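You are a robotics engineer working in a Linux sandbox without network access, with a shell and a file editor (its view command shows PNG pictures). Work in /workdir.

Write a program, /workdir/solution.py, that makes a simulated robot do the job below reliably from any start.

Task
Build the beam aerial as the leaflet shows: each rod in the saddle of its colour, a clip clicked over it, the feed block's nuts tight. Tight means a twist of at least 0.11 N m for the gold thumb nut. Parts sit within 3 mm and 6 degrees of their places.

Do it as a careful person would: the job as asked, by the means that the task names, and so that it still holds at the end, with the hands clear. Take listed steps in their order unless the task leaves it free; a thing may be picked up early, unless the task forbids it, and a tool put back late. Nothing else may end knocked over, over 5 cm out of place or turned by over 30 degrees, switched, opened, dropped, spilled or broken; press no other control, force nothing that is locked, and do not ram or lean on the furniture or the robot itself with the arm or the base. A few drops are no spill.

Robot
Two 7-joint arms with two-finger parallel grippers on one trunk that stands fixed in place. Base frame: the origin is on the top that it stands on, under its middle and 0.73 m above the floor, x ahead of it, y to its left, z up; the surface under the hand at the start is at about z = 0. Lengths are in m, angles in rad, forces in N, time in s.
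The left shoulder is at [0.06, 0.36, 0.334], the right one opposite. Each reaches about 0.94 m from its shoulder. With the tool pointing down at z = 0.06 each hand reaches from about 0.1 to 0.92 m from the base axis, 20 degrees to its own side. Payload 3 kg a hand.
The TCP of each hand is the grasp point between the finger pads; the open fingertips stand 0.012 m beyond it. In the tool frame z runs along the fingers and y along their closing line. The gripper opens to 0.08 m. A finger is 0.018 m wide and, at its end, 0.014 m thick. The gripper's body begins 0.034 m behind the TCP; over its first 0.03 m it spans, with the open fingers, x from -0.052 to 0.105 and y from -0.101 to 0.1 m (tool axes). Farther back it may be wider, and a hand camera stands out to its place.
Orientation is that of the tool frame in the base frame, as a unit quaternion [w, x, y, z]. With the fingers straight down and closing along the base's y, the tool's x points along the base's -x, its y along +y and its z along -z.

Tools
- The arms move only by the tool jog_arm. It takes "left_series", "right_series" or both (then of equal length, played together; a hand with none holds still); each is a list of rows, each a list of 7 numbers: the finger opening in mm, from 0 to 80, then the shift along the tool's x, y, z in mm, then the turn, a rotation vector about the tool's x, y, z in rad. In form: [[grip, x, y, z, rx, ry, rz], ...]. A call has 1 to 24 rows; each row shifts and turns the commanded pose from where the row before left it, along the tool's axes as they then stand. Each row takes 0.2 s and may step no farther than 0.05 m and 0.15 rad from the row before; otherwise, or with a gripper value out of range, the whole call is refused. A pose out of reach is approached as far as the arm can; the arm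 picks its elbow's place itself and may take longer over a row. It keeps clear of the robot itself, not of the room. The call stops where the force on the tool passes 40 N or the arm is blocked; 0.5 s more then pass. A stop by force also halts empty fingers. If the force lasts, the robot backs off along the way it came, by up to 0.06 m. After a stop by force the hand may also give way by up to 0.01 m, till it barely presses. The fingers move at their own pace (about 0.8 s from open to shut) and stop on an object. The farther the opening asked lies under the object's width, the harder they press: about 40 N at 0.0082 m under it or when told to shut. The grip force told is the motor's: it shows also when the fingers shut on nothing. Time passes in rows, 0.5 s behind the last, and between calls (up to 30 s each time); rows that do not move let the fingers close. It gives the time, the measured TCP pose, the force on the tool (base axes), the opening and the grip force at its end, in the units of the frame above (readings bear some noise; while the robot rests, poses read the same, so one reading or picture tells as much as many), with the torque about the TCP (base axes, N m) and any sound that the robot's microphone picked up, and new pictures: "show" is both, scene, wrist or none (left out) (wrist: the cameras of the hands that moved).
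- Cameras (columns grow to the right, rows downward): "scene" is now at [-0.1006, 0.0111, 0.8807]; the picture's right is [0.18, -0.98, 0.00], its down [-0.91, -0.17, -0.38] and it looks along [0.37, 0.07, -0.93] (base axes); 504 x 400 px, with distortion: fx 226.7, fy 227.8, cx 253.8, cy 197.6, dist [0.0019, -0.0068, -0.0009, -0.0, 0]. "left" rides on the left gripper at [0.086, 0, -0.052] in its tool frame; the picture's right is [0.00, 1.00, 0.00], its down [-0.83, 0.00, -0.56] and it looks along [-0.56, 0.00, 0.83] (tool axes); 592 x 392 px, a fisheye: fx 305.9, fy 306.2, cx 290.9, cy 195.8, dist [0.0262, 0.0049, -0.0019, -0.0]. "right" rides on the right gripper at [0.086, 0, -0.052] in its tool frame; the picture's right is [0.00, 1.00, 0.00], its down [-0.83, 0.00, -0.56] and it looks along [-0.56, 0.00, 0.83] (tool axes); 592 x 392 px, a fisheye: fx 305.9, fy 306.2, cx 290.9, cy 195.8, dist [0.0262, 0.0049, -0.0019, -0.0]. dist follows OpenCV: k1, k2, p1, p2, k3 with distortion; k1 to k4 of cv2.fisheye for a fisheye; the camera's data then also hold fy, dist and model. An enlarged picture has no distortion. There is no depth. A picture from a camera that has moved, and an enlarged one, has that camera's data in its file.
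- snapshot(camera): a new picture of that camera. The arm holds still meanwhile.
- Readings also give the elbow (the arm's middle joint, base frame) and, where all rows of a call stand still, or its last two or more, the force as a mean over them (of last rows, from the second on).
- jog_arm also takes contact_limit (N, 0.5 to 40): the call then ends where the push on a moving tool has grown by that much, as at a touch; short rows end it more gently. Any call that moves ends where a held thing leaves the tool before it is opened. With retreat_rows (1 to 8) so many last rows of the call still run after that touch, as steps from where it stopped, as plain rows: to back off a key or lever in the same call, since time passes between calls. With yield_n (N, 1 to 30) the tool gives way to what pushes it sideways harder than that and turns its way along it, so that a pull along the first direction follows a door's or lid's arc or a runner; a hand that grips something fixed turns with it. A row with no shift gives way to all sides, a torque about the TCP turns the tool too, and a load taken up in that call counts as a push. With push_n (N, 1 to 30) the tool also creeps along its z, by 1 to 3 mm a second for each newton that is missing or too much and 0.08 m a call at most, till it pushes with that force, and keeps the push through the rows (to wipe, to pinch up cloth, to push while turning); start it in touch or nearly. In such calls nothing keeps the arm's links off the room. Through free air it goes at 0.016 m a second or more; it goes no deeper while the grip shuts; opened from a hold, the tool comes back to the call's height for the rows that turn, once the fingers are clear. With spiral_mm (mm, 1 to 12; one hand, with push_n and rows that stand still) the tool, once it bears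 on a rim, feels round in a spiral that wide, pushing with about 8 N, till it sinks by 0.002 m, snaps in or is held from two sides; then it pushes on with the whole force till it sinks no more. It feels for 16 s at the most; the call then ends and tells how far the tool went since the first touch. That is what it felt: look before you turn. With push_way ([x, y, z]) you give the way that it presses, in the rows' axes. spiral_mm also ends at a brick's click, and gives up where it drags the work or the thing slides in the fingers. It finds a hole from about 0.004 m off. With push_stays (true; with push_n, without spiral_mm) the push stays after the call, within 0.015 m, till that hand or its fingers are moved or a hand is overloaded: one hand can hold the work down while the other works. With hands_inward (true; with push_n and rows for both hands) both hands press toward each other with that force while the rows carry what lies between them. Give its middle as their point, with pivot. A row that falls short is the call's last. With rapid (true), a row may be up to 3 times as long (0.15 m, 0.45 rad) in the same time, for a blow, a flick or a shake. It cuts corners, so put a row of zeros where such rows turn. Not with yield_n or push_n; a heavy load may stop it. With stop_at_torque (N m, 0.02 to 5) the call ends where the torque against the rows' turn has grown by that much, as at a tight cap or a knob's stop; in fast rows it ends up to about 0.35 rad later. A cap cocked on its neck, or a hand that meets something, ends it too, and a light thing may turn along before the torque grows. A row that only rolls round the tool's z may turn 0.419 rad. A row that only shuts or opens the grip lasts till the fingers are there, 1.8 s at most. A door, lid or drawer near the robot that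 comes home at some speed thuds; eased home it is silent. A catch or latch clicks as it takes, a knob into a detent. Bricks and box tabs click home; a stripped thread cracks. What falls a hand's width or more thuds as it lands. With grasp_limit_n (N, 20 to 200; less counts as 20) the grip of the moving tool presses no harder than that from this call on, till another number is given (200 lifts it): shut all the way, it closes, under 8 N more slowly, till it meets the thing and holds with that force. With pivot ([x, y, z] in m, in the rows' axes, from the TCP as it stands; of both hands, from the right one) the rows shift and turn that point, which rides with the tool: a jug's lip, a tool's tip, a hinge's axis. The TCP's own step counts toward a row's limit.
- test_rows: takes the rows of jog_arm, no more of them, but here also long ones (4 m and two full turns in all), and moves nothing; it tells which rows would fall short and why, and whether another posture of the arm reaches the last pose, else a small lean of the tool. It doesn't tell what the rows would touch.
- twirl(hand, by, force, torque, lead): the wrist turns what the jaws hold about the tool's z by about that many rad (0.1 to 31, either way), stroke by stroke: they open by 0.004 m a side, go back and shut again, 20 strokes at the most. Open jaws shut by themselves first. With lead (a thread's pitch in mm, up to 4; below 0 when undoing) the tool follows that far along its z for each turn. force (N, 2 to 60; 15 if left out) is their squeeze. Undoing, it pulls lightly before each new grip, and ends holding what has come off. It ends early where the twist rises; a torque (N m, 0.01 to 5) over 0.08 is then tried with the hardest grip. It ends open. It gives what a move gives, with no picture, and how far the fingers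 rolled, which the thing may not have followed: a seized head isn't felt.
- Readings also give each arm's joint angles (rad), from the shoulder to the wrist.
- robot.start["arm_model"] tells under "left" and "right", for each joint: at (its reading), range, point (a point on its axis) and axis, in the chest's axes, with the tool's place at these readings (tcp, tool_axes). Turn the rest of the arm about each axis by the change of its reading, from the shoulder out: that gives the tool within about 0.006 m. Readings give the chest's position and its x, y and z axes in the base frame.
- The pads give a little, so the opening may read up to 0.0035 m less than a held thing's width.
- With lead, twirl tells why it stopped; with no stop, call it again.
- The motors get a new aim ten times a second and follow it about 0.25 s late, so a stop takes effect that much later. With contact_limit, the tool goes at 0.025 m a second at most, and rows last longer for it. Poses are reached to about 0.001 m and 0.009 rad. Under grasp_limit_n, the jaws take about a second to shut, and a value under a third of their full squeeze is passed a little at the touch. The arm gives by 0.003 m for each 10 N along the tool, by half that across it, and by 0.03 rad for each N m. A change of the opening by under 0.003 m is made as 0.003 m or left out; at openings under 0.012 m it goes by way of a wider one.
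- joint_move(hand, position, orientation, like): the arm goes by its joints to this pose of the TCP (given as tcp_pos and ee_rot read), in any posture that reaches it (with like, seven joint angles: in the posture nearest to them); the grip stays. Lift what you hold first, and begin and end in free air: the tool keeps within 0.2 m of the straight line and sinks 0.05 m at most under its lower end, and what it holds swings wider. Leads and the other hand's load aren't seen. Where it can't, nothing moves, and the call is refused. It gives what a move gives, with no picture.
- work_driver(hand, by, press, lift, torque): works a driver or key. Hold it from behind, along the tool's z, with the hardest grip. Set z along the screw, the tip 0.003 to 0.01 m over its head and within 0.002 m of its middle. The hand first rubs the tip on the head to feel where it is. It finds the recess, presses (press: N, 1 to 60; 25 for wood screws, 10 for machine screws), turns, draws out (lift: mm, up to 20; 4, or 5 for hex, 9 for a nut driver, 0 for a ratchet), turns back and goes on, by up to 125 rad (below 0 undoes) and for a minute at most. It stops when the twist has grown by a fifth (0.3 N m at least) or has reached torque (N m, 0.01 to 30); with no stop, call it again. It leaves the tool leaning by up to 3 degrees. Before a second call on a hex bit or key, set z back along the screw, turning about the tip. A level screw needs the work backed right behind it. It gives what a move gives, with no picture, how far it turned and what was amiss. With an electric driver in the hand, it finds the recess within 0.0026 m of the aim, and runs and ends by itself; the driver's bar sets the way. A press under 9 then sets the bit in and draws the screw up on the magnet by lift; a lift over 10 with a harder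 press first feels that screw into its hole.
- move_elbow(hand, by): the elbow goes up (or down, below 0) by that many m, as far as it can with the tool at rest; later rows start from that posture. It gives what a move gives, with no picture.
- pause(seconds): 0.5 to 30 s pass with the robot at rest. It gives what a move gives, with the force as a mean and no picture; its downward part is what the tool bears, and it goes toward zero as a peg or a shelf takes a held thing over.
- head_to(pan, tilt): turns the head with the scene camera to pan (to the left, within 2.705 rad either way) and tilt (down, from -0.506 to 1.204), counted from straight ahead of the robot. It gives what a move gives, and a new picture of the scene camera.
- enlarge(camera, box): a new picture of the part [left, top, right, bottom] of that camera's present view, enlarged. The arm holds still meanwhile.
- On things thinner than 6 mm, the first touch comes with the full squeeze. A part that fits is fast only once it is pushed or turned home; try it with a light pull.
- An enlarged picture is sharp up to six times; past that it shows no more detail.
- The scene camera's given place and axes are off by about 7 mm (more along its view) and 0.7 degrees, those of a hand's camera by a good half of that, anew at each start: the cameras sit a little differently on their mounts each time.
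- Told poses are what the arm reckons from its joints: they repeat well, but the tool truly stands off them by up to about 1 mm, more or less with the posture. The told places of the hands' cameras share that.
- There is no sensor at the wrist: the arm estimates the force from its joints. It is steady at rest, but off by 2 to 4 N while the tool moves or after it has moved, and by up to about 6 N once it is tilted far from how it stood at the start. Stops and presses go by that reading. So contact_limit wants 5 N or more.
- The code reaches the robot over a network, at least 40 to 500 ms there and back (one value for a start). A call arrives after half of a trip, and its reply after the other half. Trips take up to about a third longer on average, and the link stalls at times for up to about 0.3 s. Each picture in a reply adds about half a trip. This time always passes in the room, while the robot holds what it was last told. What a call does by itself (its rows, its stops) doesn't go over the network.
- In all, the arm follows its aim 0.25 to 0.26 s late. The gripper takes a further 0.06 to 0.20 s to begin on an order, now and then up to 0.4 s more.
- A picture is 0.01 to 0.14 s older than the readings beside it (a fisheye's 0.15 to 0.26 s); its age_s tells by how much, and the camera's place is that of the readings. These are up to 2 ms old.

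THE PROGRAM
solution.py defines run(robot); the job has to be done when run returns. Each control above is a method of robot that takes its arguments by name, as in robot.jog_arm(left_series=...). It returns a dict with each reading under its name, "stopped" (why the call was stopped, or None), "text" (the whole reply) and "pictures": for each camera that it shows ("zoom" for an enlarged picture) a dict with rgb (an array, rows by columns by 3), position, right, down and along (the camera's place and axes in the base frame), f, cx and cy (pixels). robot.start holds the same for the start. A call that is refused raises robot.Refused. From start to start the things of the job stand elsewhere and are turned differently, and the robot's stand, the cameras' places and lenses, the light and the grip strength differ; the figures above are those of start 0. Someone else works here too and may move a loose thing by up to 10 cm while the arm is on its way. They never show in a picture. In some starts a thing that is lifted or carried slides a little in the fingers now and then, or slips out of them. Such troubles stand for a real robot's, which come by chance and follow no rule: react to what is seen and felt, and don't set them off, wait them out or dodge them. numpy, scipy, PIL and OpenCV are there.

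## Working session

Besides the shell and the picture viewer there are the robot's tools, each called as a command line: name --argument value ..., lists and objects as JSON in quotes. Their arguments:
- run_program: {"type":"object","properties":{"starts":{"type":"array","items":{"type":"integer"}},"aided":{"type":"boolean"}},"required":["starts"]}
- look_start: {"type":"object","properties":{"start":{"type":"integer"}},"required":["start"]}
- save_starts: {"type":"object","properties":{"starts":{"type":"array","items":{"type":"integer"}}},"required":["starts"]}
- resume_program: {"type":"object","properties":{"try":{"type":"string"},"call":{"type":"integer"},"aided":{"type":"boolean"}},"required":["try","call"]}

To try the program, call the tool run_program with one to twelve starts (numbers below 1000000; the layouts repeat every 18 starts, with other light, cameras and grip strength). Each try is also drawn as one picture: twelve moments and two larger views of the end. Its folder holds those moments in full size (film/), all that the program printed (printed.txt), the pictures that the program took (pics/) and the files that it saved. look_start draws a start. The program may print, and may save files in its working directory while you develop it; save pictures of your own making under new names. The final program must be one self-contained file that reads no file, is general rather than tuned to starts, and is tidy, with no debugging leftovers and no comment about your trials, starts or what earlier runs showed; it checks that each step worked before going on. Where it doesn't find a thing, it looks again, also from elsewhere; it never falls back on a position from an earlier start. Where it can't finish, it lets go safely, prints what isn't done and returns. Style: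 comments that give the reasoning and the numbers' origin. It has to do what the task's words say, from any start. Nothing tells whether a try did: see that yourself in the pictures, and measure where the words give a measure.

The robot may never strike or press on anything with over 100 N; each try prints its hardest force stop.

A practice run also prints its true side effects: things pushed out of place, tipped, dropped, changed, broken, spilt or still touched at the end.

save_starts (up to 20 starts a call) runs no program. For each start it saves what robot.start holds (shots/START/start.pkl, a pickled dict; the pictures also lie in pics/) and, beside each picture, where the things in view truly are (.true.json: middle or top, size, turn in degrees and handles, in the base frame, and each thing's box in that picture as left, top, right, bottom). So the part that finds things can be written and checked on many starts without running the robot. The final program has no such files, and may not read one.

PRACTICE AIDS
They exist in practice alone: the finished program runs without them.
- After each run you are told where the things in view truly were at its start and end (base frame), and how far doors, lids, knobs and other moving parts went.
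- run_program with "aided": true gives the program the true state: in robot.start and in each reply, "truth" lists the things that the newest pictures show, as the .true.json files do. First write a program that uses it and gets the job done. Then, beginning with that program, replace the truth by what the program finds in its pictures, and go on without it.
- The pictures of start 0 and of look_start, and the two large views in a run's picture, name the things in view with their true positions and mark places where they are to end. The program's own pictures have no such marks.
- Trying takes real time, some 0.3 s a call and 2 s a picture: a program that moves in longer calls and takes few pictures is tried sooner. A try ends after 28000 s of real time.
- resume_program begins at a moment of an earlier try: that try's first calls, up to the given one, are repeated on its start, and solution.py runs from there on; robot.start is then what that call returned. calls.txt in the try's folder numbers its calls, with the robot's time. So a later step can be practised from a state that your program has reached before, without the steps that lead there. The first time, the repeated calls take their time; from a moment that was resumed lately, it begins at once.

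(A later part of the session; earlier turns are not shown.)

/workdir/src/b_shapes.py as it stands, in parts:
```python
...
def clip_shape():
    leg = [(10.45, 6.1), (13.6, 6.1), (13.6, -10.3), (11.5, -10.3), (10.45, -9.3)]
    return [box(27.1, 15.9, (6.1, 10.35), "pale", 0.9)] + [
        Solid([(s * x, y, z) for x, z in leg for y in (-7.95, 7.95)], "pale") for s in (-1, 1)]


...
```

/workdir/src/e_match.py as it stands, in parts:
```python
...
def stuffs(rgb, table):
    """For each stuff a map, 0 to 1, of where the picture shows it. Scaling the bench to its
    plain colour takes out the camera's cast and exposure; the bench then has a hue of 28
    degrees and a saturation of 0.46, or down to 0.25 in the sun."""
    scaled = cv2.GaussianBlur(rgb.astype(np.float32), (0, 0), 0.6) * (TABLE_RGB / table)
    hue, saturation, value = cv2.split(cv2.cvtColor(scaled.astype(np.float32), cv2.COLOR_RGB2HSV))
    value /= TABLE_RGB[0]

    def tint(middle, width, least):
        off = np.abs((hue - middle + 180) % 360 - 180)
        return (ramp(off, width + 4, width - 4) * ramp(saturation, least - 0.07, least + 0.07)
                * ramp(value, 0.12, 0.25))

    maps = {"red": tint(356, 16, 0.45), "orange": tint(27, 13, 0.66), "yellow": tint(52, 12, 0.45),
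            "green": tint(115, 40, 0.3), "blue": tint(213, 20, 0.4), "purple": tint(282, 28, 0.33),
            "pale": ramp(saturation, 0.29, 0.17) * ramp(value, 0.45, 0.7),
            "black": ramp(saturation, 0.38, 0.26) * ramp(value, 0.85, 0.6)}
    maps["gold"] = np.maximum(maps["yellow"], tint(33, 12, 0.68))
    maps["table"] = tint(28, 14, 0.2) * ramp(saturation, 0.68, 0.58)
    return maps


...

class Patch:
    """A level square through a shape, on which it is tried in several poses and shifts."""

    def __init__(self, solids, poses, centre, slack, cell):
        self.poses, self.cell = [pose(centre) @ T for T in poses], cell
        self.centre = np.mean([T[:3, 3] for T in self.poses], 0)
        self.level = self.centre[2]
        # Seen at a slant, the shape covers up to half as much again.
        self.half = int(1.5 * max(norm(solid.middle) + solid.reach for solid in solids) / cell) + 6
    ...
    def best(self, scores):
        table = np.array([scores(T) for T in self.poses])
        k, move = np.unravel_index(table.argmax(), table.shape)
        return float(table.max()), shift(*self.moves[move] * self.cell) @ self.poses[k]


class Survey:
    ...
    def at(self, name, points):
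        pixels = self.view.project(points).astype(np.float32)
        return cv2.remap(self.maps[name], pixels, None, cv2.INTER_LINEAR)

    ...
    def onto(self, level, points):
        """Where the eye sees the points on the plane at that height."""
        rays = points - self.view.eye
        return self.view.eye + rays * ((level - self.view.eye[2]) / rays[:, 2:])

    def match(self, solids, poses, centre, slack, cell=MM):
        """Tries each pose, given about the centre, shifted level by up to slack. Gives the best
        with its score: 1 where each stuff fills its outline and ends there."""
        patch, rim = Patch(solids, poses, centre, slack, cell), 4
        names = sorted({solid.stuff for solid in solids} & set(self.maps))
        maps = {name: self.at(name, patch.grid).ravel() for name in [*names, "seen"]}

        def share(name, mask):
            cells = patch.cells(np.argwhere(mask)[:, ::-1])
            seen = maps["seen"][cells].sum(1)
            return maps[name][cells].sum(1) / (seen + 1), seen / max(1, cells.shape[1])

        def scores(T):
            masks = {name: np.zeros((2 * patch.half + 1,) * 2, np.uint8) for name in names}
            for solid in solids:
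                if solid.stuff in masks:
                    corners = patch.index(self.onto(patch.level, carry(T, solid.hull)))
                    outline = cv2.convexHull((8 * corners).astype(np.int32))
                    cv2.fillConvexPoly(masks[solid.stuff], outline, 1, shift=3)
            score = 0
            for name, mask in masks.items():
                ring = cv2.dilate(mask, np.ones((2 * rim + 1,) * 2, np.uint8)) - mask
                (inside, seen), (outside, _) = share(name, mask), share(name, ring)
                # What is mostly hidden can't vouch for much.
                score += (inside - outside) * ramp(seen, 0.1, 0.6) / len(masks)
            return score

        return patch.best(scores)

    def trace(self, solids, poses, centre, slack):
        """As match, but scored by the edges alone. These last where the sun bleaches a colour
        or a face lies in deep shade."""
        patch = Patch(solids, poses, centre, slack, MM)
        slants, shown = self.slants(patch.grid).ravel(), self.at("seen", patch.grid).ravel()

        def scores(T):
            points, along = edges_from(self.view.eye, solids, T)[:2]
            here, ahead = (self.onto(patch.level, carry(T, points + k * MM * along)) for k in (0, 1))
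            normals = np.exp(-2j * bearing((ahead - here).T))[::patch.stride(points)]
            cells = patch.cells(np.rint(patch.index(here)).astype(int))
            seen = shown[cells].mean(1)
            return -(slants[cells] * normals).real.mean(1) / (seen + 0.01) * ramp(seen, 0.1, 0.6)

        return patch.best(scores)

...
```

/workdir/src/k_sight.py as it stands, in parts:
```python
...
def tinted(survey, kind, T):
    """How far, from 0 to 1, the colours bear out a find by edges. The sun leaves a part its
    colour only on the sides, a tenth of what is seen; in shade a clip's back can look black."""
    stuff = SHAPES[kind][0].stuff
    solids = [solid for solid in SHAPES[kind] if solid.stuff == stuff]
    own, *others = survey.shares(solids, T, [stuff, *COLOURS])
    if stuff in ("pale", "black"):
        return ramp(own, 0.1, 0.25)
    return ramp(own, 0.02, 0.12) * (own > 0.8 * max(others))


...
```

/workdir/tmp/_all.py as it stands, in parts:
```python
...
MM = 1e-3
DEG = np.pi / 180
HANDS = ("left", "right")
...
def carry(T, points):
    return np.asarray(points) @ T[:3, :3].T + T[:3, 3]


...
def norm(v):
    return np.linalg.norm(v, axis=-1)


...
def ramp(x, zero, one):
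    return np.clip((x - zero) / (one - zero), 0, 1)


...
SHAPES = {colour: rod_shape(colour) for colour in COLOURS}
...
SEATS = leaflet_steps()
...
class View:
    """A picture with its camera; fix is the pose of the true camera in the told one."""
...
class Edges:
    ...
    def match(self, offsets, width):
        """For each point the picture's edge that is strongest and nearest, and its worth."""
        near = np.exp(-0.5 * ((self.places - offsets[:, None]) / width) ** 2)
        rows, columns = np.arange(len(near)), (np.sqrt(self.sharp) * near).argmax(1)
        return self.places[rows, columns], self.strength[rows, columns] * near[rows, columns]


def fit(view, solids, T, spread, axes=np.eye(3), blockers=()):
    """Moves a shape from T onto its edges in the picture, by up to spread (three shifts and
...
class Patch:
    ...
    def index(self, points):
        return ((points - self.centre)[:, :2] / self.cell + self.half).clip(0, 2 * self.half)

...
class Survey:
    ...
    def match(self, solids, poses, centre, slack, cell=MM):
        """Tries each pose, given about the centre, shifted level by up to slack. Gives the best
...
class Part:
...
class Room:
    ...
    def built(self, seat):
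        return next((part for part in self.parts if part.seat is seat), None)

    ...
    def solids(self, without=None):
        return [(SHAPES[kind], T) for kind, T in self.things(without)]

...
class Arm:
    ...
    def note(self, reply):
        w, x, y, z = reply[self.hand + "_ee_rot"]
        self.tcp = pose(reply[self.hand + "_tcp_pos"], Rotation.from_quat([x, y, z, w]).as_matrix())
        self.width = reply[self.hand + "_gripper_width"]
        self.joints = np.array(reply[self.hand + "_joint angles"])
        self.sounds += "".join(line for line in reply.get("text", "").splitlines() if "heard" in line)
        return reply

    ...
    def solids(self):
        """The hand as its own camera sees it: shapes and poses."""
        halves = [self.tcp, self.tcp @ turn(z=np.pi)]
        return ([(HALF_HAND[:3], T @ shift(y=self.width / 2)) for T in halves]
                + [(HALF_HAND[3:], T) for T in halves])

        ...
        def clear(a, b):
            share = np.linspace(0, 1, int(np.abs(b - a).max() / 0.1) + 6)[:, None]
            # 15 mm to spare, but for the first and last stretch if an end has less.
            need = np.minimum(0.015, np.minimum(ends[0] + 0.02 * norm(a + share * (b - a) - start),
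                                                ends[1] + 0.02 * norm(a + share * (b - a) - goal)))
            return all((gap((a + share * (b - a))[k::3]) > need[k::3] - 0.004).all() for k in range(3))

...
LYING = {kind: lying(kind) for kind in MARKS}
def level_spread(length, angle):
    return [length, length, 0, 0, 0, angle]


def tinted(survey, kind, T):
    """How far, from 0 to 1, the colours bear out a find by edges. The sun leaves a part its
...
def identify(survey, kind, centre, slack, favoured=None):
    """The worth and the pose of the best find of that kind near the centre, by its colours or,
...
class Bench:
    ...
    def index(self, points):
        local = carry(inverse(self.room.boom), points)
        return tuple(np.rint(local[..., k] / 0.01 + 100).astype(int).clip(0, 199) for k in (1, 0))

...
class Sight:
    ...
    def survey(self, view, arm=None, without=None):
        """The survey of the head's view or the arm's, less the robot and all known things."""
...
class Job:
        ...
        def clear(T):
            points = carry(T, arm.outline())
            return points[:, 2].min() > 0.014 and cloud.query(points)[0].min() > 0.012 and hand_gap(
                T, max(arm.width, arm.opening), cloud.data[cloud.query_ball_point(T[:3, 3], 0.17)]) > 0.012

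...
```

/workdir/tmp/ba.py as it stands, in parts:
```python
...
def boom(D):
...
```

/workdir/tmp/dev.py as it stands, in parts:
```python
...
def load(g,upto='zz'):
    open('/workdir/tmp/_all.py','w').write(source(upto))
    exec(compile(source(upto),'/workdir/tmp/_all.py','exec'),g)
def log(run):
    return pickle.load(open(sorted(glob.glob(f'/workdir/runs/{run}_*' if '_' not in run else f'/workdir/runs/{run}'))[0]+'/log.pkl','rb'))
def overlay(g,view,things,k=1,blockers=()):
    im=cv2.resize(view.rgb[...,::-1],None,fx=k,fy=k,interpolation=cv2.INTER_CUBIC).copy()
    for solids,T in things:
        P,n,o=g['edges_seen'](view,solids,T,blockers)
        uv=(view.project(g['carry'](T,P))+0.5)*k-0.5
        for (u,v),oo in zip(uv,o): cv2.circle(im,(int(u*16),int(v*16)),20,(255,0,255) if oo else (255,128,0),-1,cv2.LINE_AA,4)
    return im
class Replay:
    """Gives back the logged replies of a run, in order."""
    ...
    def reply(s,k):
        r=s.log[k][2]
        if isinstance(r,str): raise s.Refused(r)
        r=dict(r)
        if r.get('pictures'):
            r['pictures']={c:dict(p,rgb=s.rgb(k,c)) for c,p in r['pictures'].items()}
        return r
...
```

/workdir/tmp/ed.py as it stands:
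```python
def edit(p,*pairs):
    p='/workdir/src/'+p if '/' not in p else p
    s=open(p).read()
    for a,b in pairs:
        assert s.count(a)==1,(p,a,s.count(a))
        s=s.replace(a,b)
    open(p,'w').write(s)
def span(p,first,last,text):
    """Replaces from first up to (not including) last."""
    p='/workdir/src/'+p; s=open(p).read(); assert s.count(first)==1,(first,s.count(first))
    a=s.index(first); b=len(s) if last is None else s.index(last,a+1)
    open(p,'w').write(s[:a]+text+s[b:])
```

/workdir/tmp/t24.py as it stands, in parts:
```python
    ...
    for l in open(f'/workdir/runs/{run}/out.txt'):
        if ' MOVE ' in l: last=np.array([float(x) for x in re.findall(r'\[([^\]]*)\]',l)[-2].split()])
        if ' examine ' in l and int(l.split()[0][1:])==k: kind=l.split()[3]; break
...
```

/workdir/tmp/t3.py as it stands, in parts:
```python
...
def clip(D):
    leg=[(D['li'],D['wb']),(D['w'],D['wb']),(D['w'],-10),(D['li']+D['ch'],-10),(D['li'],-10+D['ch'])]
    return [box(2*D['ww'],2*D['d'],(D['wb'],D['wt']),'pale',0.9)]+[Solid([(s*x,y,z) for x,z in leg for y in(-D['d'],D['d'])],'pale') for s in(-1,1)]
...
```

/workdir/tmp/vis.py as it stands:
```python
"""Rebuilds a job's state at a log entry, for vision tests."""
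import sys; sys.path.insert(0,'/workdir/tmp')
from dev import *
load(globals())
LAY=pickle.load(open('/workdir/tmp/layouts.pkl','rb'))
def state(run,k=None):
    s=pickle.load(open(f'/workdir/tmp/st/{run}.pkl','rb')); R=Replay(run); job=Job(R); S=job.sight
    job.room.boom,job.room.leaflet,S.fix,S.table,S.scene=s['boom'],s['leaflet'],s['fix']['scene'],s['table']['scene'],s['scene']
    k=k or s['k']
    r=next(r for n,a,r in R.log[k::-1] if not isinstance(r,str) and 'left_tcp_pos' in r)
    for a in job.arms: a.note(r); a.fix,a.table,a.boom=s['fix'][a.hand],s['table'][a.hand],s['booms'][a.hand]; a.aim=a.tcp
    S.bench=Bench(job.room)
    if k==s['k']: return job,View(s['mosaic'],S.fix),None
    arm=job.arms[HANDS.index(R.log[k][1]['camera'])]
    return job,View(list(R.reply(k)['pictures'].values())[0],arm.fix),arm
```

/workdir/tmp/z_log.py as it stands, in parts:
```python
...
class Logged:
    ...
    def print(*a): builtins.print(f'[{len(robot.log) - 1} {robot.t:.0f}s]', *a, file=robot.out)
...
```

View /workdir/tmp/a.png

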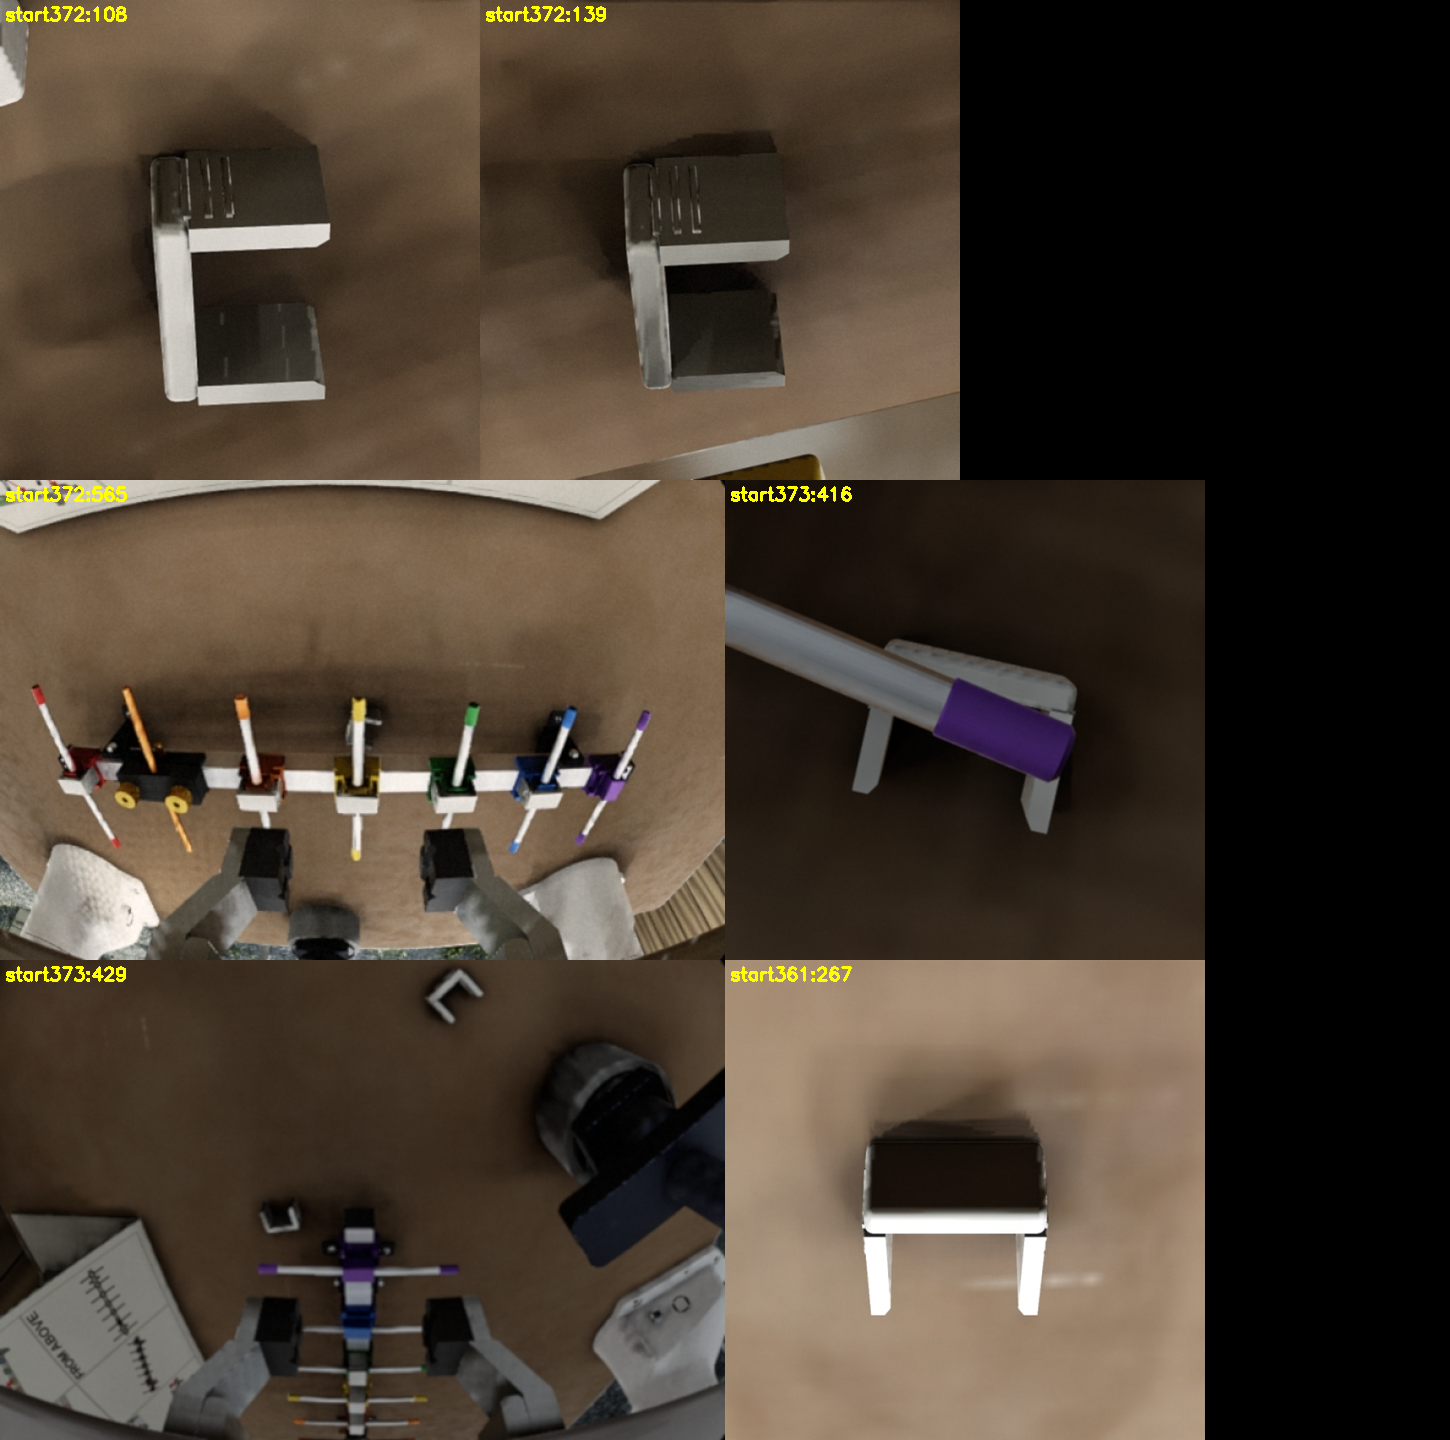

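```bash
cd /workdir/tmp; for f in t27 t28 t30 t31 t32 states; do echo "## $f"; head -c 1500 $f.py; echo; done; ls st
```

```text
## t27
from plan_test import *
for n in range(18):
    job=FakeJob(n); room=job.room; o=[]
    for seat in [SEATS[k] for k in (0,1,2,3,7,8)]:
        gs=list(fitting_grasps(seat.kind,np.eye(4))); gs=gs[::2] if len(gs)==6 else gs[:1]; c=[]
        pl=job.planner(Part(seat.kind,np.eye(4)),seat)
        for a in job.arms:
            c.append(','.join(f'{min(x[0] for x in f):.1f}' if (f:=pl.seating(a,g.grip)) else '-' for g in gs))
        o.append(f"{seat.name.replace('clip on the ','c')[:4]} {c[0]}|{c[1]}")
    print(n,carry(room.boom,(0.201,0,0))[:2].round(2),' '.join(o))

## t28
from dev import *
load(globals())
for run in sys.argv[1:]:
    L=log(run); st=L[0][2]; chest=pose(st["chest position"],np.array(st["chest axes"]).T); ch={h:Chain(st['arm_model'][h],chest) for h in HANDS}
    last=-9
    for k,(n,a,r) in enumerate(L):
        if isinstance(r,str) or n not in('jog_arm','joint_move'): continue
        h=a.get('hand') or ('left' if 'left_series' in a else 'right'); q=np.array(r[h+'_joint angles'])
        T,p,ax=ch[h].forward(q); J=np.vstack([np.cross(ax,T[:3,3]-p).T/0.3,ax.T]); sv=np.linalg.svd(J)[1][-1]
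        if q[3]>2.72 and (n=='jog_arm'):
            print(run[-1],k,h[0],n[:3],T[:3,3].round(2),q.round(2),f'sv {sv:.2f}',np.round(r[h+'_force']),(r['stopped'] or '')[:40], 'short' if 'short' in r['text'] else '')

## t30
from vis import *
import re
def data():
    out=[]
    for run in ['019_start%d'%s for s in (3,4,5,6,8,9)]:
        built=[]
        for l in open(f'/workdir/runs/{run}/out.txt'):
            if 'BUILT' in l:
                k=int(l[1:l.index(' ')]); seat=next(s for s in SEATS if l.strip().endswith('BUILT '+s.name))
                job,view,arm=state(run,k); view.smooth=None
                out.append((run,k,seat.name,view.picture,arm.fix,arm.boom,arm.tcp,arm.width,list(built))); built.append(seat.name)
    return out
if __name__=='__main__': pickle.dump(data(),open('/workdir/tmp/inplace.pkl','wb'))

## t31
from vis import *
import collections
D=pickle.load(open('inplace.pkl','rb'))
def hand(tcp,w):
    halves=[tcp,tcp@turn(z=np.pi)]
    return [(HALF_HAND[:3],T@shift(y=w/2)) for T in halves]+[(HALF_HAND[3:],T) for T in halves]
acc=collections.defaultdict(list)
def residuals(view,kind,T,blockers,tag):
    solids=SHAPES[kind]
    for i,s in enumerate(solids):
        others=[([o for o in solids if o is not s],T)] if len(solids)>1 else []
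        e=Edges(view,[s],T,np.eye(3),np.array([.7*MM]*3+[0]*3)+1e-6,blockers+others,most=2000)
        if len(e.points)<12: continue
        places,worth=e.match(np.zeros(len(e.points)),3*e.fine)
        # sensitivities to moving each face of the bounding box
        lo,hi=s.corners.min(0),s.corners.max(0); u=(e.points-lo)/(hi-lo); u=u.clip(0,1)
        J=np.column_stack([((view.project(carry(T,e.points+MM*w[:,None]*np.eye(3)[a]))-e.pixels)*e.normals).sum(1) for a in range(3) for w in(1-u[:,a],u[:,a])])
        sc=view.scale(carry(T,s.middle))*MM
        acc[tag,i].append((J/sc,places/sc,worth))
for run,k,name,pic,fix,boom0,tcp,w,built in D:
    view=View(pic,fix); seat=next(s for s in SEATS if s.name==name)
    parts=[(SHAPES[s.kind],boom0@s.pose) for s in SEATS if s.name in built]
    H=hand(tcp,w)
    B,sh=fit(view,SHAPES['boom'],boom0,[2.5*MM,2.5*MM,.8*MM,0,0,.5*DEG],blockers=parts+H+[(SHAPES[seat.kind],boom0@seat.pose)])
    T,s2=fit(view,SHAPES[seat.kind],B@seat.pose,[1.5*MM,1.5*MM,0,0,0,2*DEG],blockers=parts+H+[(SHAPES['boom'],B)])
    res
## t32
from vis import *
rows=[]
for run in sorted(glob.glob('/workdir/runs/019_*'))+['/workdir/runs/017_start2']:
    run=run.split('/')[-1]; L=log(run); R=Replay(run); job=Job(R)
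    for k,(n,kw,r) in enumerate(L):
        if n!='jog_arm' or isinstance(r,str): continue
        for a in job.arms: a.note(r)
        a=job.arms['right_series' in kw]; foot=a.other.chain.shoulder*[1,1,0]
        f,s,rad=a.chain.links(a.joints)
        P=carry(a.tcp,hand_points(a.width)); tr=job.room.trunk
        g=[capsule_gap(P,*[c[i:i+1] for c in tr]) for i in range(len(tr[0]))]; i=int(np.argmin([x.min() for x in g])); j=g[i].argmin()
        bad="robot's body" in r['text']
        if g[i].min()<0.04 or bad: rows.append((round(g[i].min()*1e3),bad,run[2:],k,a.hand[0],i,(hand_points(a.width)[j]/MM).round(),P[j].round(3),'tcp',a.tcp[:3,3].round(3),'tilt',a.tcp[2,:3].round(2)))
rows.sort(key=lambda r:r[0]); last=None
for r in rows:
    key=(r[0]//2,r[1],r[2],r[5])
    if key!=last: print(*r)
    last=key

## states
"""Replays a run's preparation to get calibrations, and saves its mosaics and hand views."""
import sys; sys.path.insert(0,'/workdir/tmp')
from dev import *
load(globals())
def build(run):
    R=Replay(run); job=Job(R); L=R.log; S=job.sight
    heads=[k for k,(n,a,r) in enumerate(L) if n=='head_to']
    S.scene=R.reply(heads[0])['pictures']['scene']; S.table=table_colour(S.scene['rgb']); S.find_fixtures()
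    seen={h:[] for h in HANDS}; arms=dict(zip(HANDS,job.arms)); views=[]
    def note(k):
        r=L[k][2]
        if not isinstance(r,str) and 'left_tcp_pos' in r:
            for a in job.arms: a.note(r)
    for k in range(heads[1]):
        note(k)
        if L[k][0]=='enlarge' and L[k][1]['camera'] in HANDS:
            a=arms[L[k][1]['camera']]; v=View(R.reply(k)['pictures']['zoom']); a.table=table_colour(v.rgb)
            T,sh=place_boom(v,a.table,job.room.boom,a.solids())
            if sh>0.4: seen[a.hand].append((v,T,a.solids()))
    for a in job.arms: a.fix,a.boom=calibrate(*zip(*seen[a.hand]))
    mean=(job.arms[0].boom+job.arms[1].boom)/2; job.room.boom=pose(mean[:3,3]*[1,1,0],bearing(mean[:3,0])*UP)
    R.k=heads[1]-1; S.turn_head(0,1.2); 
    # tiles
    k=heads[1]+1; tiles=[]
    while k<len(L) and L[k][0]=='enlarge' and L[k][1]['camera']=='scene': tiles.append(k); k+=1
    class Tiles:
        def enlarge(s,camera,box):
            k=min(tiles,key=lambda k:np.abs(np.array(L[k][1]['box'])-box).sum()); return R.reply(k)
    S.robot=Tiles(); view=S.mosaic()
  
017_start0.pkl
017_start1.pkl
017_start2.pkl
017_start7.pkl
019_start3.pkl
019_start4.pkl
019_start5.pkl
019_start6.pkl
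019_start8.pkl
019_start9.pkl
020_start360.pkl
020_start361.pkl
020_start362.pkl
020_start367.pkl
020_start370.pkl
020_start371.pkl
020_start372.pkl
020_start373.pkl
020_start374.pkl
020_start375.pkl
020_start376.pkl
020_start377.pkl
```

```bash
cd /workdir/tmp; export OMP_NUM_THREADS=1 OPENBLAS_NUM_THREADS=1; cat > exam.py <<'E'
"""All logged close looks at loose parts, for testing identify."""
from vis import *
import re
NUM=r'-?\d+\.?\d*(?:e-?\d+)?'
def cases():
    out=[]
    for d in sorted(glob.glob('/workdir/runs/019_*')+glob.glob('/workdir/runs/02[0-9]_*')):
        run=d.split('/')[-1]; built=[]; prior=None
        if not os.path.exists(f'/workdir/tmp/st/{run}.pkl'): continue
        for l in open(d+'/out.txt'):
            m=re.match(r'\[(\d+) \d+s\] (.*)',l)
            if not m: continue
            k,t=int(m[1]),m[2]
            if t.startswith('BUILT'): built.append(t[6:].strip())
            if t.startswith('MOVE'): prior=np.array(re.findall(NUM,re.findall(r'\[([^\]]*)\]',t)[-2]),float)
            if t.startswith('examine'):
                w=t.split(); arr=[np.array(re.findall(NUM,x),float) for x in re.findall(r'\[([^\]]*)\]',t)]
                out.append(dict(run=run,k=k,kind=w[1],worth=float(w[3]),prior=prior,at=prior+arr[0]*MM if arr else None,up=arr[1] if arr else None,built=list(built),how='examine'))
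            if t.startswith('doubt'):
                w=t.split(); out.append(dict(run=run,k=k,kind=w[1],worth=None,first=float(w[2]),prior=np.array(re.findall(NUM,re.findall(r'\[([^\]]*)\]',t)[0]),float),at=None,up=None,built=list(built),how='doubt'))
            if t.startswith('found') and out and out[-1]['how']=='doubt' and out[-1]['run']==run and out[-1]['k']==k-1:
                arr=[np.array(re.findall(NUM,x),float) for x in re.findall(r'\[([^\]]*)\]',t)]
                if norm(arr[0]-out[-1]['prior'])<0.02: out[-1].update(worth=float(t.split()[2]),at=arr[0],up=arr[1])
    for c in out: c['k']+=c['how']=='doubt'
    return out
_R={}
def survey_of(c):
    run,k=c['run'],c['k']
    if run not in _R: _R.clear(); _R[run]=(Replay(run),pickle.load(open(f'/workdir/tmp/st/{run}.pkl','rb'))); _R[run]+=(Job(_R[run][0]),)
    R,s,job=_R[run]; S=job.sight
    job.room.boom,job.room.leaflet,S.fix,S.table=s['boom'],s['leaflet'],s['fix']['scene'],s['table']['scene']
    r=next(r for n,a,r in R.log[k::-1] if not isinstance(r,str) and 'left_tcp_pos' in r)
    for a in job.arms: a.note(r); a.fix,a.table,a.boom=s['fix'][a.hand],s['table'][a.hand],s['booms'][a.hand]
    job.room.parts=[]
    for seat in SEATS:
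        if seat.name in c['built']: p=Part(seat.kind,job.room.boom@seat.pose); p.seat=seat; job.room.parts.append(p)
    cam=R.log[k][1]['camera']; arm=job.arms[HANDS.index(cam)] if cam in HANDS else None
    return S.survey(View(list(R.reply(k)['pictures'].values())[0],arm.fix if arm else S.fix),arm)
def evaluate(c):
    S=survey_of(c); t=time.time()
    fav=None
    if c['how']=='examine' and c['kind']=='clip' and c['up'] is not None and c['worth']>0.3:
        fav=next(w[0] for w in LYING['clip'] if np.abs(np.abs(w[0][2,:3])-np.abs(c['up'])).max()<0.5 and abs(w[0][2,2]-c['up'][2])<0.5)
    w,T=identify(S,c['kind'],c['prior'],0.014 if c['how']=='examine' else 0.008,fav)
    return dict(c,new=w,T=T,cpu=time.time()-t)
if __name__=='__main__':
    from multiprocessing import Pool
    C=[c for c in cases() if c['kind'] in sys.argv[2].split(',') or sys.argv[2]=='all']
    with Pool(2) as p: out=p.map(evaluate,C,chunksize=20)
    pickle.dump(out,open(sys.argv[1],'wb')); print(len(out),np.mean([c['cpu'] for c in out]))
E
time python3 exam.py ex0.pkl clip; python3 - <<'E'
import pickle,numpy as np
C=pickle.load(open('/workdir/tmp/ex0.pkl','rb'))
for how in('examine','doubt'):
    w=np.array([c['new'] for c in C if c['how']==how]); print(how,len(w),np.histogram(w,np.arange(0,1,0.1))[0])
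print([(c['run'][-3:],c['k'],c['worth'],round(c['new'],2)) for c in C if c['how']=='examine' and c['new']<0.4])
E
```

```text
551 0.4460027676528681
examine 381 [  8   7   6   3   9  99 183  61   5]
doubt 170 [ 5 62 25  6 11 43 16  2  0]
[('rt6', 321, 0.0, 0.0), ('rt6', 481, 0.35, np.float32(0.21)), ('rt8', 485, 0.57, 0.29), ('rt9', 58, 0.0, 0.0), ('360', 55, 0.4, 0.4), ('361', 267, 0.19, np.float32(0.19)), ('361', 273, 0.2, np.float32(0.2)), ('361', 296, 0.2, np.float32(0.2)), ('361', 339, 0.22, np.float32(0.21)), ('361', 473, 0.22, np.float32(0.22)), ('361', 528, 0.28, np.float32(0.27)), ('361', 560, 0.02, np.float32(0.02)), ('361', 615, 0.03, np.float32(0.03)), ('362', 475, 0.32, np.float32(0.35)), ('367', 60, 0.34, 0.34), ('372', 108, 0.05, np.float32(0.05)), ('372', 116, 0.04, np.float32(0.06)), ('372', 132, 0.0, 0.0), ('372', 139, 0.18, np.float32(0.18)), ('372', 146, 0.17, np.float32(0.17)), ('373', 81, 0.0, 0.0), ('373', 416, 0.13, np.float32(0.13)), ('373', 426, 0.11, 0.11), ('373', 447, 0.13, np.float32(0.13))]
real	2m38.361s
user	4m59.422s
sys	0m4.661s
```

```bash
cd /workdir/tmp; export OMP_NUM_THREADS=1 OPENBLAS_NUM_THREADS=1; cat > csheet.py <<'E'
from exam import *
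def csheet(C,out='a.png',size=150,per=10):
    ims=[]
    for c in C:
        S=survey_of(c); v=S.view
        im=overlay(globals(),v,[(SHAPES[c['kind']],c['T'])] if c['T'] is not None else [])
        im=cv2.resize(im,(size,size),interpolation=cv2.INTER_AREA); im=np.clip(im*(110/np.median(im)).clip(0.8,2.5),0,255).astype(np.uint8)
        cv2.putText(im,f"{c['run'][-3:]}:{c['k']} {c['new']:.2f}",(2,13),0,0.45,(0,255,255),1); ims.append(im)
    ims+=[np.zeros_like(ims[0])]*(-len(ims)%per)
    cv2.imwrite(out,np.vstack([np.hstack(ims[i:i+per]) for i in range(0,len(ims),per)]))
def distinct(C):
    seen=[];out=[]
    for c in C:
        if not any(r==c['run'] and norm(p-c['prior'])<0.004 and abs(w-c['new'])<0.03 for r,p,w in seen): seen.append((c['run'],c['prior'],c['new'])); out.append(c)
    return out
if __name__=='__main__':
    C=pickle.load(open(sys.argv[1],'rb')); C=distinct([c for c in C if float(sys.argv[2])<=c['new']<float(sys.argv[3])]); print(len(C)); csheet(C[:100])
E
python3 csheet.py ex0.pkl 0 0.48
```

```text
98
```

View /workdir/tmp/a.png

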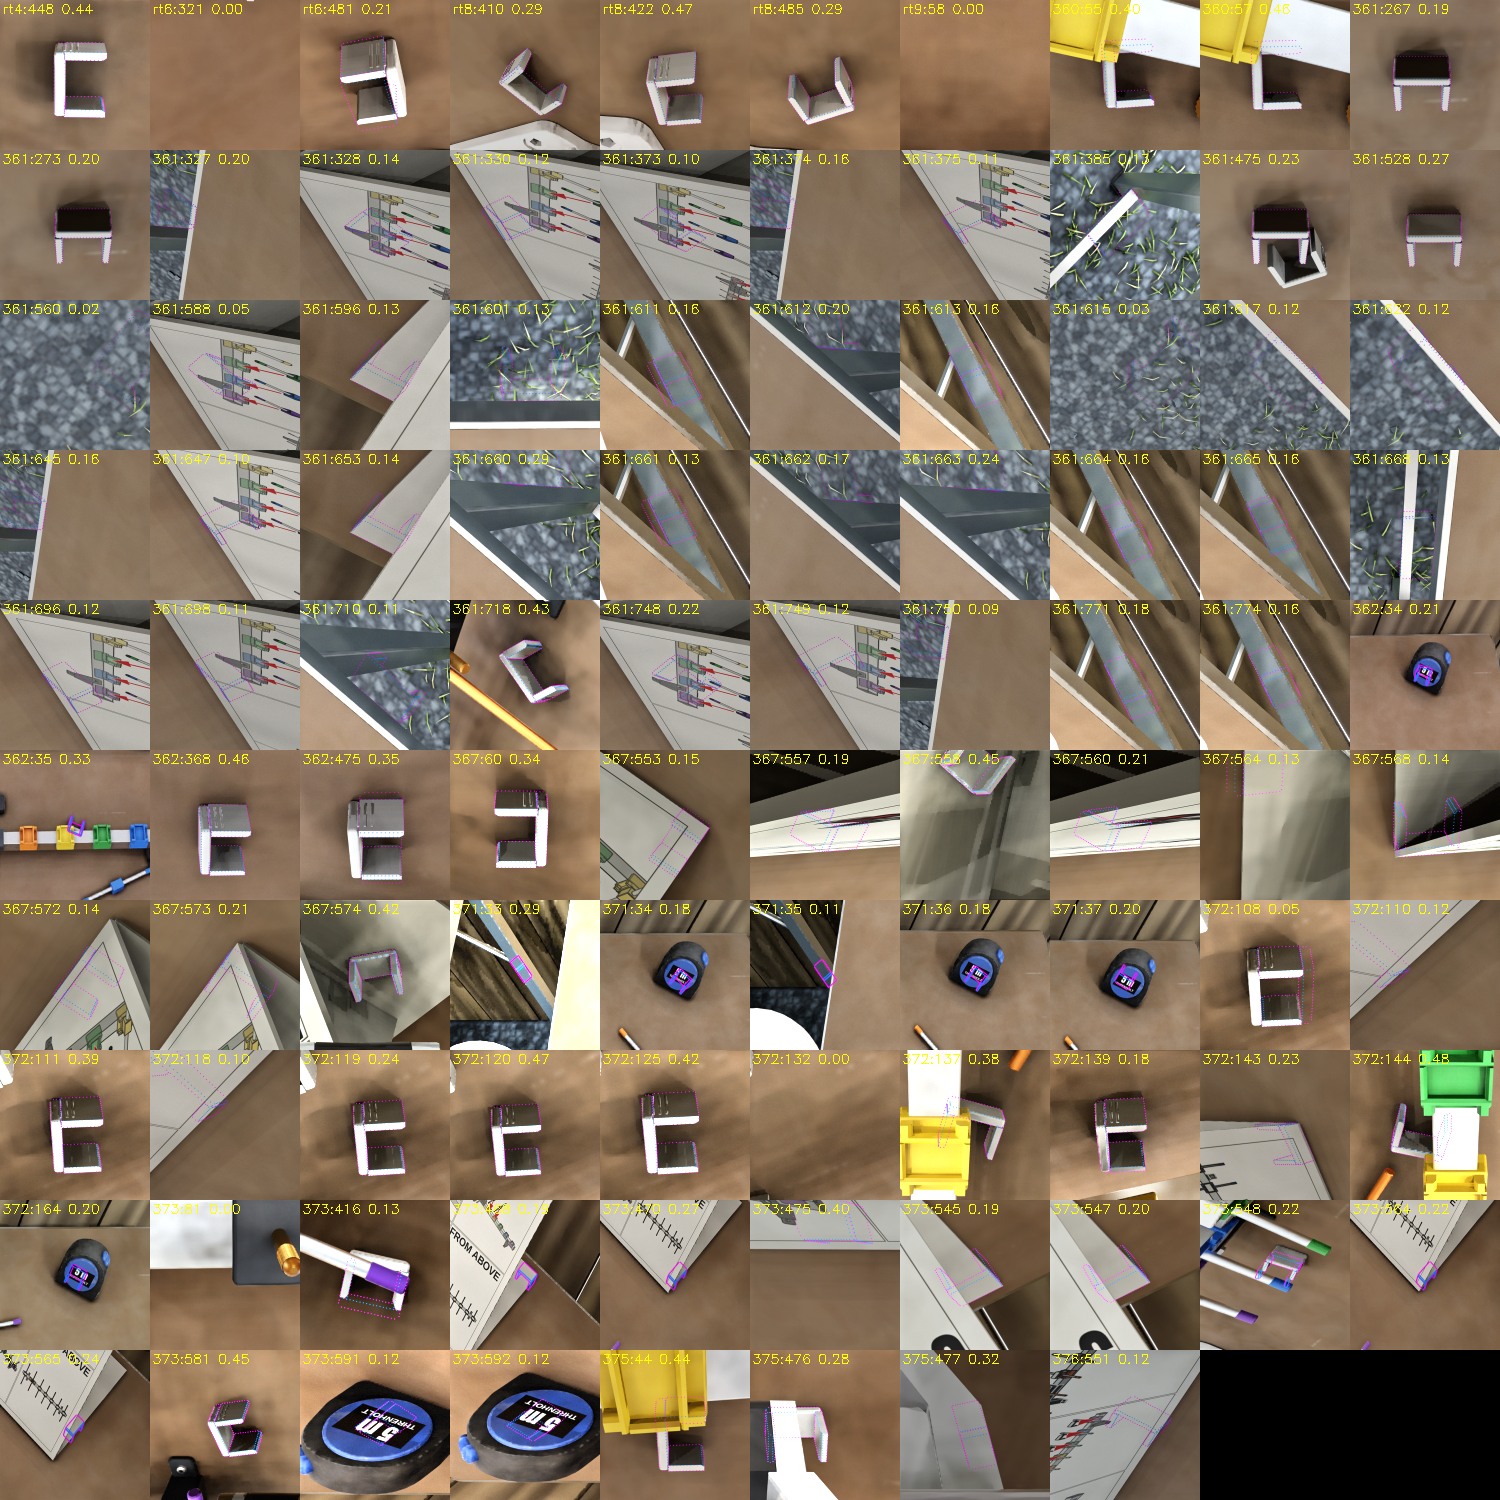

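```bash
cd /workdir/tmp; export OMP_NUM_THREADS=1 OPENBLAS_NUM_THREADS=1; cp -r ../src src_020; python3 - <<'E'
from ed import *
span('e_match.py','    def match(self, solids, poses, centre, slack, cell=MM):','    def trace(self','''    def match(self, solids, poses, centre, slack, cell=MM):
        """Tries each pose, given about the centre, shifted level by up to slack. Gives the best
        with its score: 1 where each stuff fills its outline and ends there."""
        patch, rim = Patch(solids, poses, centre, slack, cell), np.ones((9, 9), np.uint8)
        names = sorted({solid.stuff for solid in solids} & set(self.maps))
        maps = {name: self.at(name, patch.grid).ravel() for name in [*names, "seen"]}

        def share(name, mask):
            cells = patch.cells(np.argwhere(mask)[:, ::-1])
            seen = maps["seen"][cells].sum(1)
            return maps[name][cells].sum(1) / (seen + 1), seen / max(1, cells.shape[1])

        def filled(hulls):
            mask = np.zeros((2 * patch.half + 1,) * 2, np.uint8)
            for corners in hulls:
                outline = (8 * patch.index(self.onto(patch.level, corners))).astype(np.int32)
                cv2.fillConvexPoly(mask, cv2.convexHull(outline), 1, shift=3)
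            return mask

        def scores(T):
            score = 0
            for name in names:
                hulls = [carry(T, solid.hull) for solid in solids if solid.stuff == name]
                whole = filled(hulls)
                # Steel mirrors the bench in its sides, so only its top faces are sure to be pale.
                mask = filled(tops(hulls)) if name == "steel" else whole
                (inside, seen), (outside, _) = share(name, mask), share(name, cv2.dilate(whole, rim) - whole)
                # What is mostly hidden can't vouch for much.
                score += (inside - outside) * ramp(seen, 0.1, 0.6) / len(names)
            return score

        return patch.best(scores)

''')
edit('e_match.py',('class Patch:','''def tops(hulls):
    """The corners of the level top faces of some solids."""
    return [corners[corners[:, 2] > corners[:, 2].max() - 1.1 * MM] for corners in hulls]


class Patch:'''),
('''    maps["gold"] =''','''    # Where the camera is dazzled in all three colours, the scaling only adds a false tint.
    maps["steel"] = maps["pale"] = np.maximum(maps["pale"], ramp(rgb.min(2), 230.0, 248.0))
    maps["gold"] ='''))
edit('b_shapes.py',('(6.1, 10.35), "pale", 0.9)','(6.1, 10.35), "steel", 0.9)'),('(-7.95, 7.95)], "pale")','(-7.95, 7.95)], "steel")'))
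edit('k_sight.py',('if stuff in ("pale", "black"):','if stuff in ("steel", "black"):'))
E
grep -n "def peaks" -A6 ../src/e_match.py; time python3 exam.py ex1.pkl clip; cat > cmp.py <<'E'
import pickle,numpy as np,sys
A=pickle.load(open('/workdir/tmp/ex0.pkl','rb')); C=pickle.load(open(sys.argv[1],'rb'))
TRUE={('rt6',481),('rt8',485),('rt8',410),('361',267),('361',273),('361',296),('361',339),('361',473),('361',475),('361',528),('362',475),('367',60),('372',108),('372',116),('372',139),('372',146),('373',416),('373',426),('373',447),('362',35),('375',476),('360',55),('373',548),('367',558),('367',574)}
good=[(a['run'],a['T'][:2,3]) for a in A if a['new']>0.42 or (a['run'][-3:],a['k']) in TRUE]
def label(a): return (a['run'][-3:],a['k']) in TRUE or (a['new']>0.02 and any(r==a['run'] and np.linalg.norm(p-a['prior'][:2])<0.012 for r,p in good))
L=np.array([label(a) for a in A])
for name,X in(('old',A),('new',C)):
    w=np.array([c['new'] for c in X[:len(A)]]); print(name,'true',np.histogram(w[L],np.arange(0,1.01,0.1))[0],'false',np.histogram(w[~L],np.arange(0,1.01,0.1))[0])
print('low true',[(c['run'][-3:],c['k'],round(float(c['new']),2)) for c,l in zip(C,L) if l and c['new']<0.42])
print('high false',[(c['run'][-3:],c['k'],round(float(c['new']),2)) for c,l in zip(C,L) if not l and c['new']>0.25])
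print('differ',[(c['run'][-3:],c['k'],round(float(a['new']),2),round(float(c['new']),2)) for a,c,l in zip(A,C,L) if l and a['new']>0.4 and c['T'] is not None and (np.linalg.norm((a['T']-c['T'])[:3,3])>0.001 or np.abs(np.abs(a['T'][:3,:3].T@c['T'][:3,:3]).diagonal()-1).max()>0.003 or a['T'][:3,2]@c['T'][:3,2]<0.9)])
E
python3 cmp.py ex1.pkl
```

```text
75:def peaks(grid, share, least):
76-    """The places of a map's peaks, the highest first. Broad flat tops are left out: they are
77-    bigger things, such as the robot, the leaflet or the floor."""
78-    tops = (share > least) & (share >= cv2.dilate(share, np.ones((11, 11), np.uint8)))
79-    tops &= cv2.blur(share, (33, 33)) < 0.6 * share
80-    return grid[tops][np.argsort(-share[tops])]
81-
551 0.3206941709328044
old true [  2   9  12   7  19 142 198  63   5   0] false [11 60 19  2  1  0  1  0  0  0]
new true [  0   4   4   4  10  71 179 170  15   0] false [10 49 29  5  0  0  1  0  0  0]
low true [('rt8', 410, 0.29), ('rt8', 422, 0.23), ('361', 528, 0.36), ('362', 475, 0.35), ('372', 137, 0.41), ('372', 139, 0.38), ('372', 146, 0.34), ('373', 416, 0.13), ('373', 426, 0.11), ('373', 447, 0.13), ('373', 548, 0.18), ('375', 476, 0.28), ('375', 478, 0.28)]
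high false [('361', 660, 0.29), ('361', 770, 0.31), ('362', 34, 0.25), ('371', 33, 0.29), ('373', 470, 0.36), ('373', 475, 0.37), ('373', 564, 0.3), ('373', 565, 0.26), ('375', 409, 0.69), ('375', 477, 0.31)]
differ [('rt8', 422, 0.47, 0.23), ('367', 434, 0.74, 0.59)]
real	2m6.889s
user	3m59.951s
sys	0m3.518s
```

```bash
cd /workdir/tmp; export OMP_NUM_THREADS=1 OPENBLAS_NUM_THREADS=1; cat > cprobe.py <<'E'
from exam import *
def cprobe(keys,f='ex1.pkl',size=240):
    C=pickle.load(open(f,'rb')); cols=[]
    for key in keys:
        c=next(c for c in C if f"{c['run'][-3:]}:{c['k']}"==key); S=survey_of(c); solids=SHAPES[c['kind']]; o=[]
        for way in (S.match,S.trace):
            m=[way(solids,poses,c['prior']*[1,1,0],0.014) for poses in LYING[c['kind']]]
            for i,(score,T) in enumerate(m):
                if score<0.72*max(s for s,_ in m): continue
                for z in (1,0.4): T,share=fit(S.view,solids,T,level_spread(3.5*MM*z,14*DEG*z),blockers=S.blockers)
                o.append(f"{way.__name__[0]}{i} {score:.2f} sh{share:.2f} m{S.match(solids,[T],np.zeros(3),MM)[0]:.2f} t{S.trace(solids,[T],np.zeros(3),MM)[0]:.2f} ti{tinted(S,c['kind'],T):.1f}")
        w,T=identify(S,c['kind'],c['prior'],0.014); print(key,round(float(w),2),' | '.join(o))
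        im=overlay(globals(),S.view,[(solids,T)] if T is not None else [])
        mp=cv2.cvtColor((255*S.maps[solids[0].stuff]).astype(np.uint8),cv2.COLOR_GRAY2BGR); mp[S.maps['seen']<0.5]=(90,0,0)
        im=cv2.resize(im,(size,size),interpolation=cv2.INTER_AREA); cv2.putText(im,key,(2,13),0,0.45,(0,255,255),1)
        cols.append(np.vstack([im,cv2.resize(mp,(size,size),interpolation=cv2.INTER_AREA)]))
    cols+=[np.zeros_like(cols[0])]*(-len(cols)%6)
    cv2.imwrite('a.png',np.vstack([np.hstack(cols[i:i+6]) for i in range(0,len(cols),6)]))
if __name__=='__main__': cprobe(sys.argv[1:])
E
python3 cprobe.py rt8:410 rt8:422 361:528 362:475 372:139 373:416 373:548 375:476 367:434 373:470 373:475 361:770
```

```text
rt8:410 0.29 m0 0.54 sh0.32 m0.49 t0.38 ti0.8 | t0 0.43 sh0.56 m0.44 t0.48 ti1.0 | t1 0.44 sh0.64 m0.20 t0.49 ti1.0 | t2 0.47 sh0.50 m0.27 t0.51 ti1.0 | t3 0.38 sh0.26 m-0.06 t0.28 ti0.0
rt8:422 0.23 m0 0.64 sh0.22 m0.58 t0.23 ti1.0 | m1 0.62 sh0.15 m0.61 t0.10 ti1.0 | m2 0.60 sh0.28 m0.59 t0.19 ti1.0 | m3 0.47 sh0.32 m0.46 t0.27 ti1.0 | t0 0.44 sh0.26 m-0.00 t0.45 ti0.5 | t1 0.36 sh0.31 m-0.06 t0.47 ti0.5 | t2 0.46 sh0.53 m0.44 t0.47 ti1.0 | t3 0.38 sh0.32 m0.32 t0.34 ti1.0
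361:528 0.36 m0 0.43 sh0.82 m0.39 t0.75 ti0.5 | t0 0.74 sh0.82 m0.39 t0.75 ti0.5
362:475 0.35 m0 0.44 sh0.45 m0.46 t0.39 ti1.0 | m1 0.48 sh0.20 m0.49 t0.27 ti1.0 | m2 0.48 sh0.27 m0.44 t0.23 ti1.0 | t0 0.37 sh0.88 m0.42 t0.39 ti1.0 | t1 0.34 sh0.36 m0.00 t0.21 ti0.7 | t2 0.42 sh0.59 m0.38 t0.59 ti1.0 | t3 0.38 sh0.43 m0.31 t0.39 ti1.0
372:139 0.38 m0 0.47 sh0.80 m0.46 t0.54 ti0.4 | t0 0.60 sh0.80 m0.46 t0.54 ti0.4 | t2 0.47 sh0.57 m0.07 t0.50 ti0.0
373:416 0.13 m0 0.29 sh0.38 m0.27 t0.18 ti1.0 | t0 0.34 sh0.41 m0.25 t0.39 ti0.8 | t1 0.33 sh0.32 m0.11 t0.07 ti0.2 | t2 0.35 sh0.42 m0.11 t0.16 ti0.2 | t3 0.36 sh0.38 m0.11 t0.16 ti0.6
373:548 0.55 m0 0.62 sh0.36 m0.53 t0.33 ti1.0 | m2 0.80 sh0.20 m0.74 t0.10 ti1.0 | t0 0.44 sh0.76 m0.86 t0.73 ti1.0 | t1 0.34 sh0.44 m0.06 t0.51 ti1.0 | t2 0.35 sh0.36 m-0.06 t0.41 ti1.0
375:476 0.51 m0 0.75 sh0.48 m0.72 t0.35 ti1.0 | m1 0.75 sh0.12 m0.78 t0.15 ti1.0 | m2 0.81 sh0.69 m0.84 t0.44 ti1.0 | m3 0.63 sh0.22 m0.66 t0.10 ti1.0 | t0 0.37 sh0.57 m0.69 t0.36 ti1.0 | t1 0.34 sh0.37 m0.25 t0.20 ti1.0 | t2 0.45 sh0.69 m0.84 t0.44 ti1.0
367:434 0.55 m1 0.86 sh0.42 m0.81 t0.43 ti1.0 | m2 0.73 sh0.43 m0.72 t0.37 ti1.0 | m3 0.89 sh0.67 m0.88 t0.57 ti1.0 | t0 0.36 sh0.31 m0.35 t0.40 ti1.0 | t1 0.41 sh0.44 m0.80 t0.44 ti1.0 | t2 0.35 sh0.34 m0.76 t0.42 ti1.0 | t3 0.46 sh0.67 m0.88 t0.57 ti1.0
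373:470 0.34 m0 0.64 sh0.54 m0.56 t0.22 ti1.0 | m1 0.55 sh0.46 m0.53 t0.58 ti1.0 | m2 0.47 sh0.35 m0.49 t0.36 ti1.0 | m3 0.47 sh0.32 m0.46 t0.31 ti1.0 | t0 0.49 sh0.42 m0.43 t0.30 ti1.0 | t1 0.64 sh0.47 m0.28 t0.62 ti1.0 | t3 0.61 sh0.46 m0.02 t0.23 ti1.0
373:475 0.27 m0 0.48 sh0.49 m0.28 t0.17 ti1.0 | m1 0.57 sh0.51 m0.51 t0.05 ti1.0 | m2 0.57 sh0.52 m0.51 t0.05 ti1.0 | m3 0.61 sh0.40 m0.56 t0.15 ti1.0 | t0 0.36 sh0.57 m0.05 t0.06 ti1.0 | t1 0.35 sh0.47 m0.05 t0.11 ti1.0 | t2 0.39 sh0.50 m0.11 t0.22 ti1.0 | t3 0.41 sh0.32 m0.03 t0.30 ti1.0
361:770 0.31 m0 0.40 sh0.43 m0.01 t0.48 ti1.0 | m1 0.51 sh0.47 m0.54 t0.37 ti1.0 | m2 0.49 sh0.46 m0.48 t0.30 ti1.0 | m3 0.52 sh0.53 m0.51 t0.37 ti1.0 | t1 0.44 sh0.59 m0.53 t0.45 ti1.0 | t3 0.53 sh0.60 m0.41 t0.56 ti1.0
```

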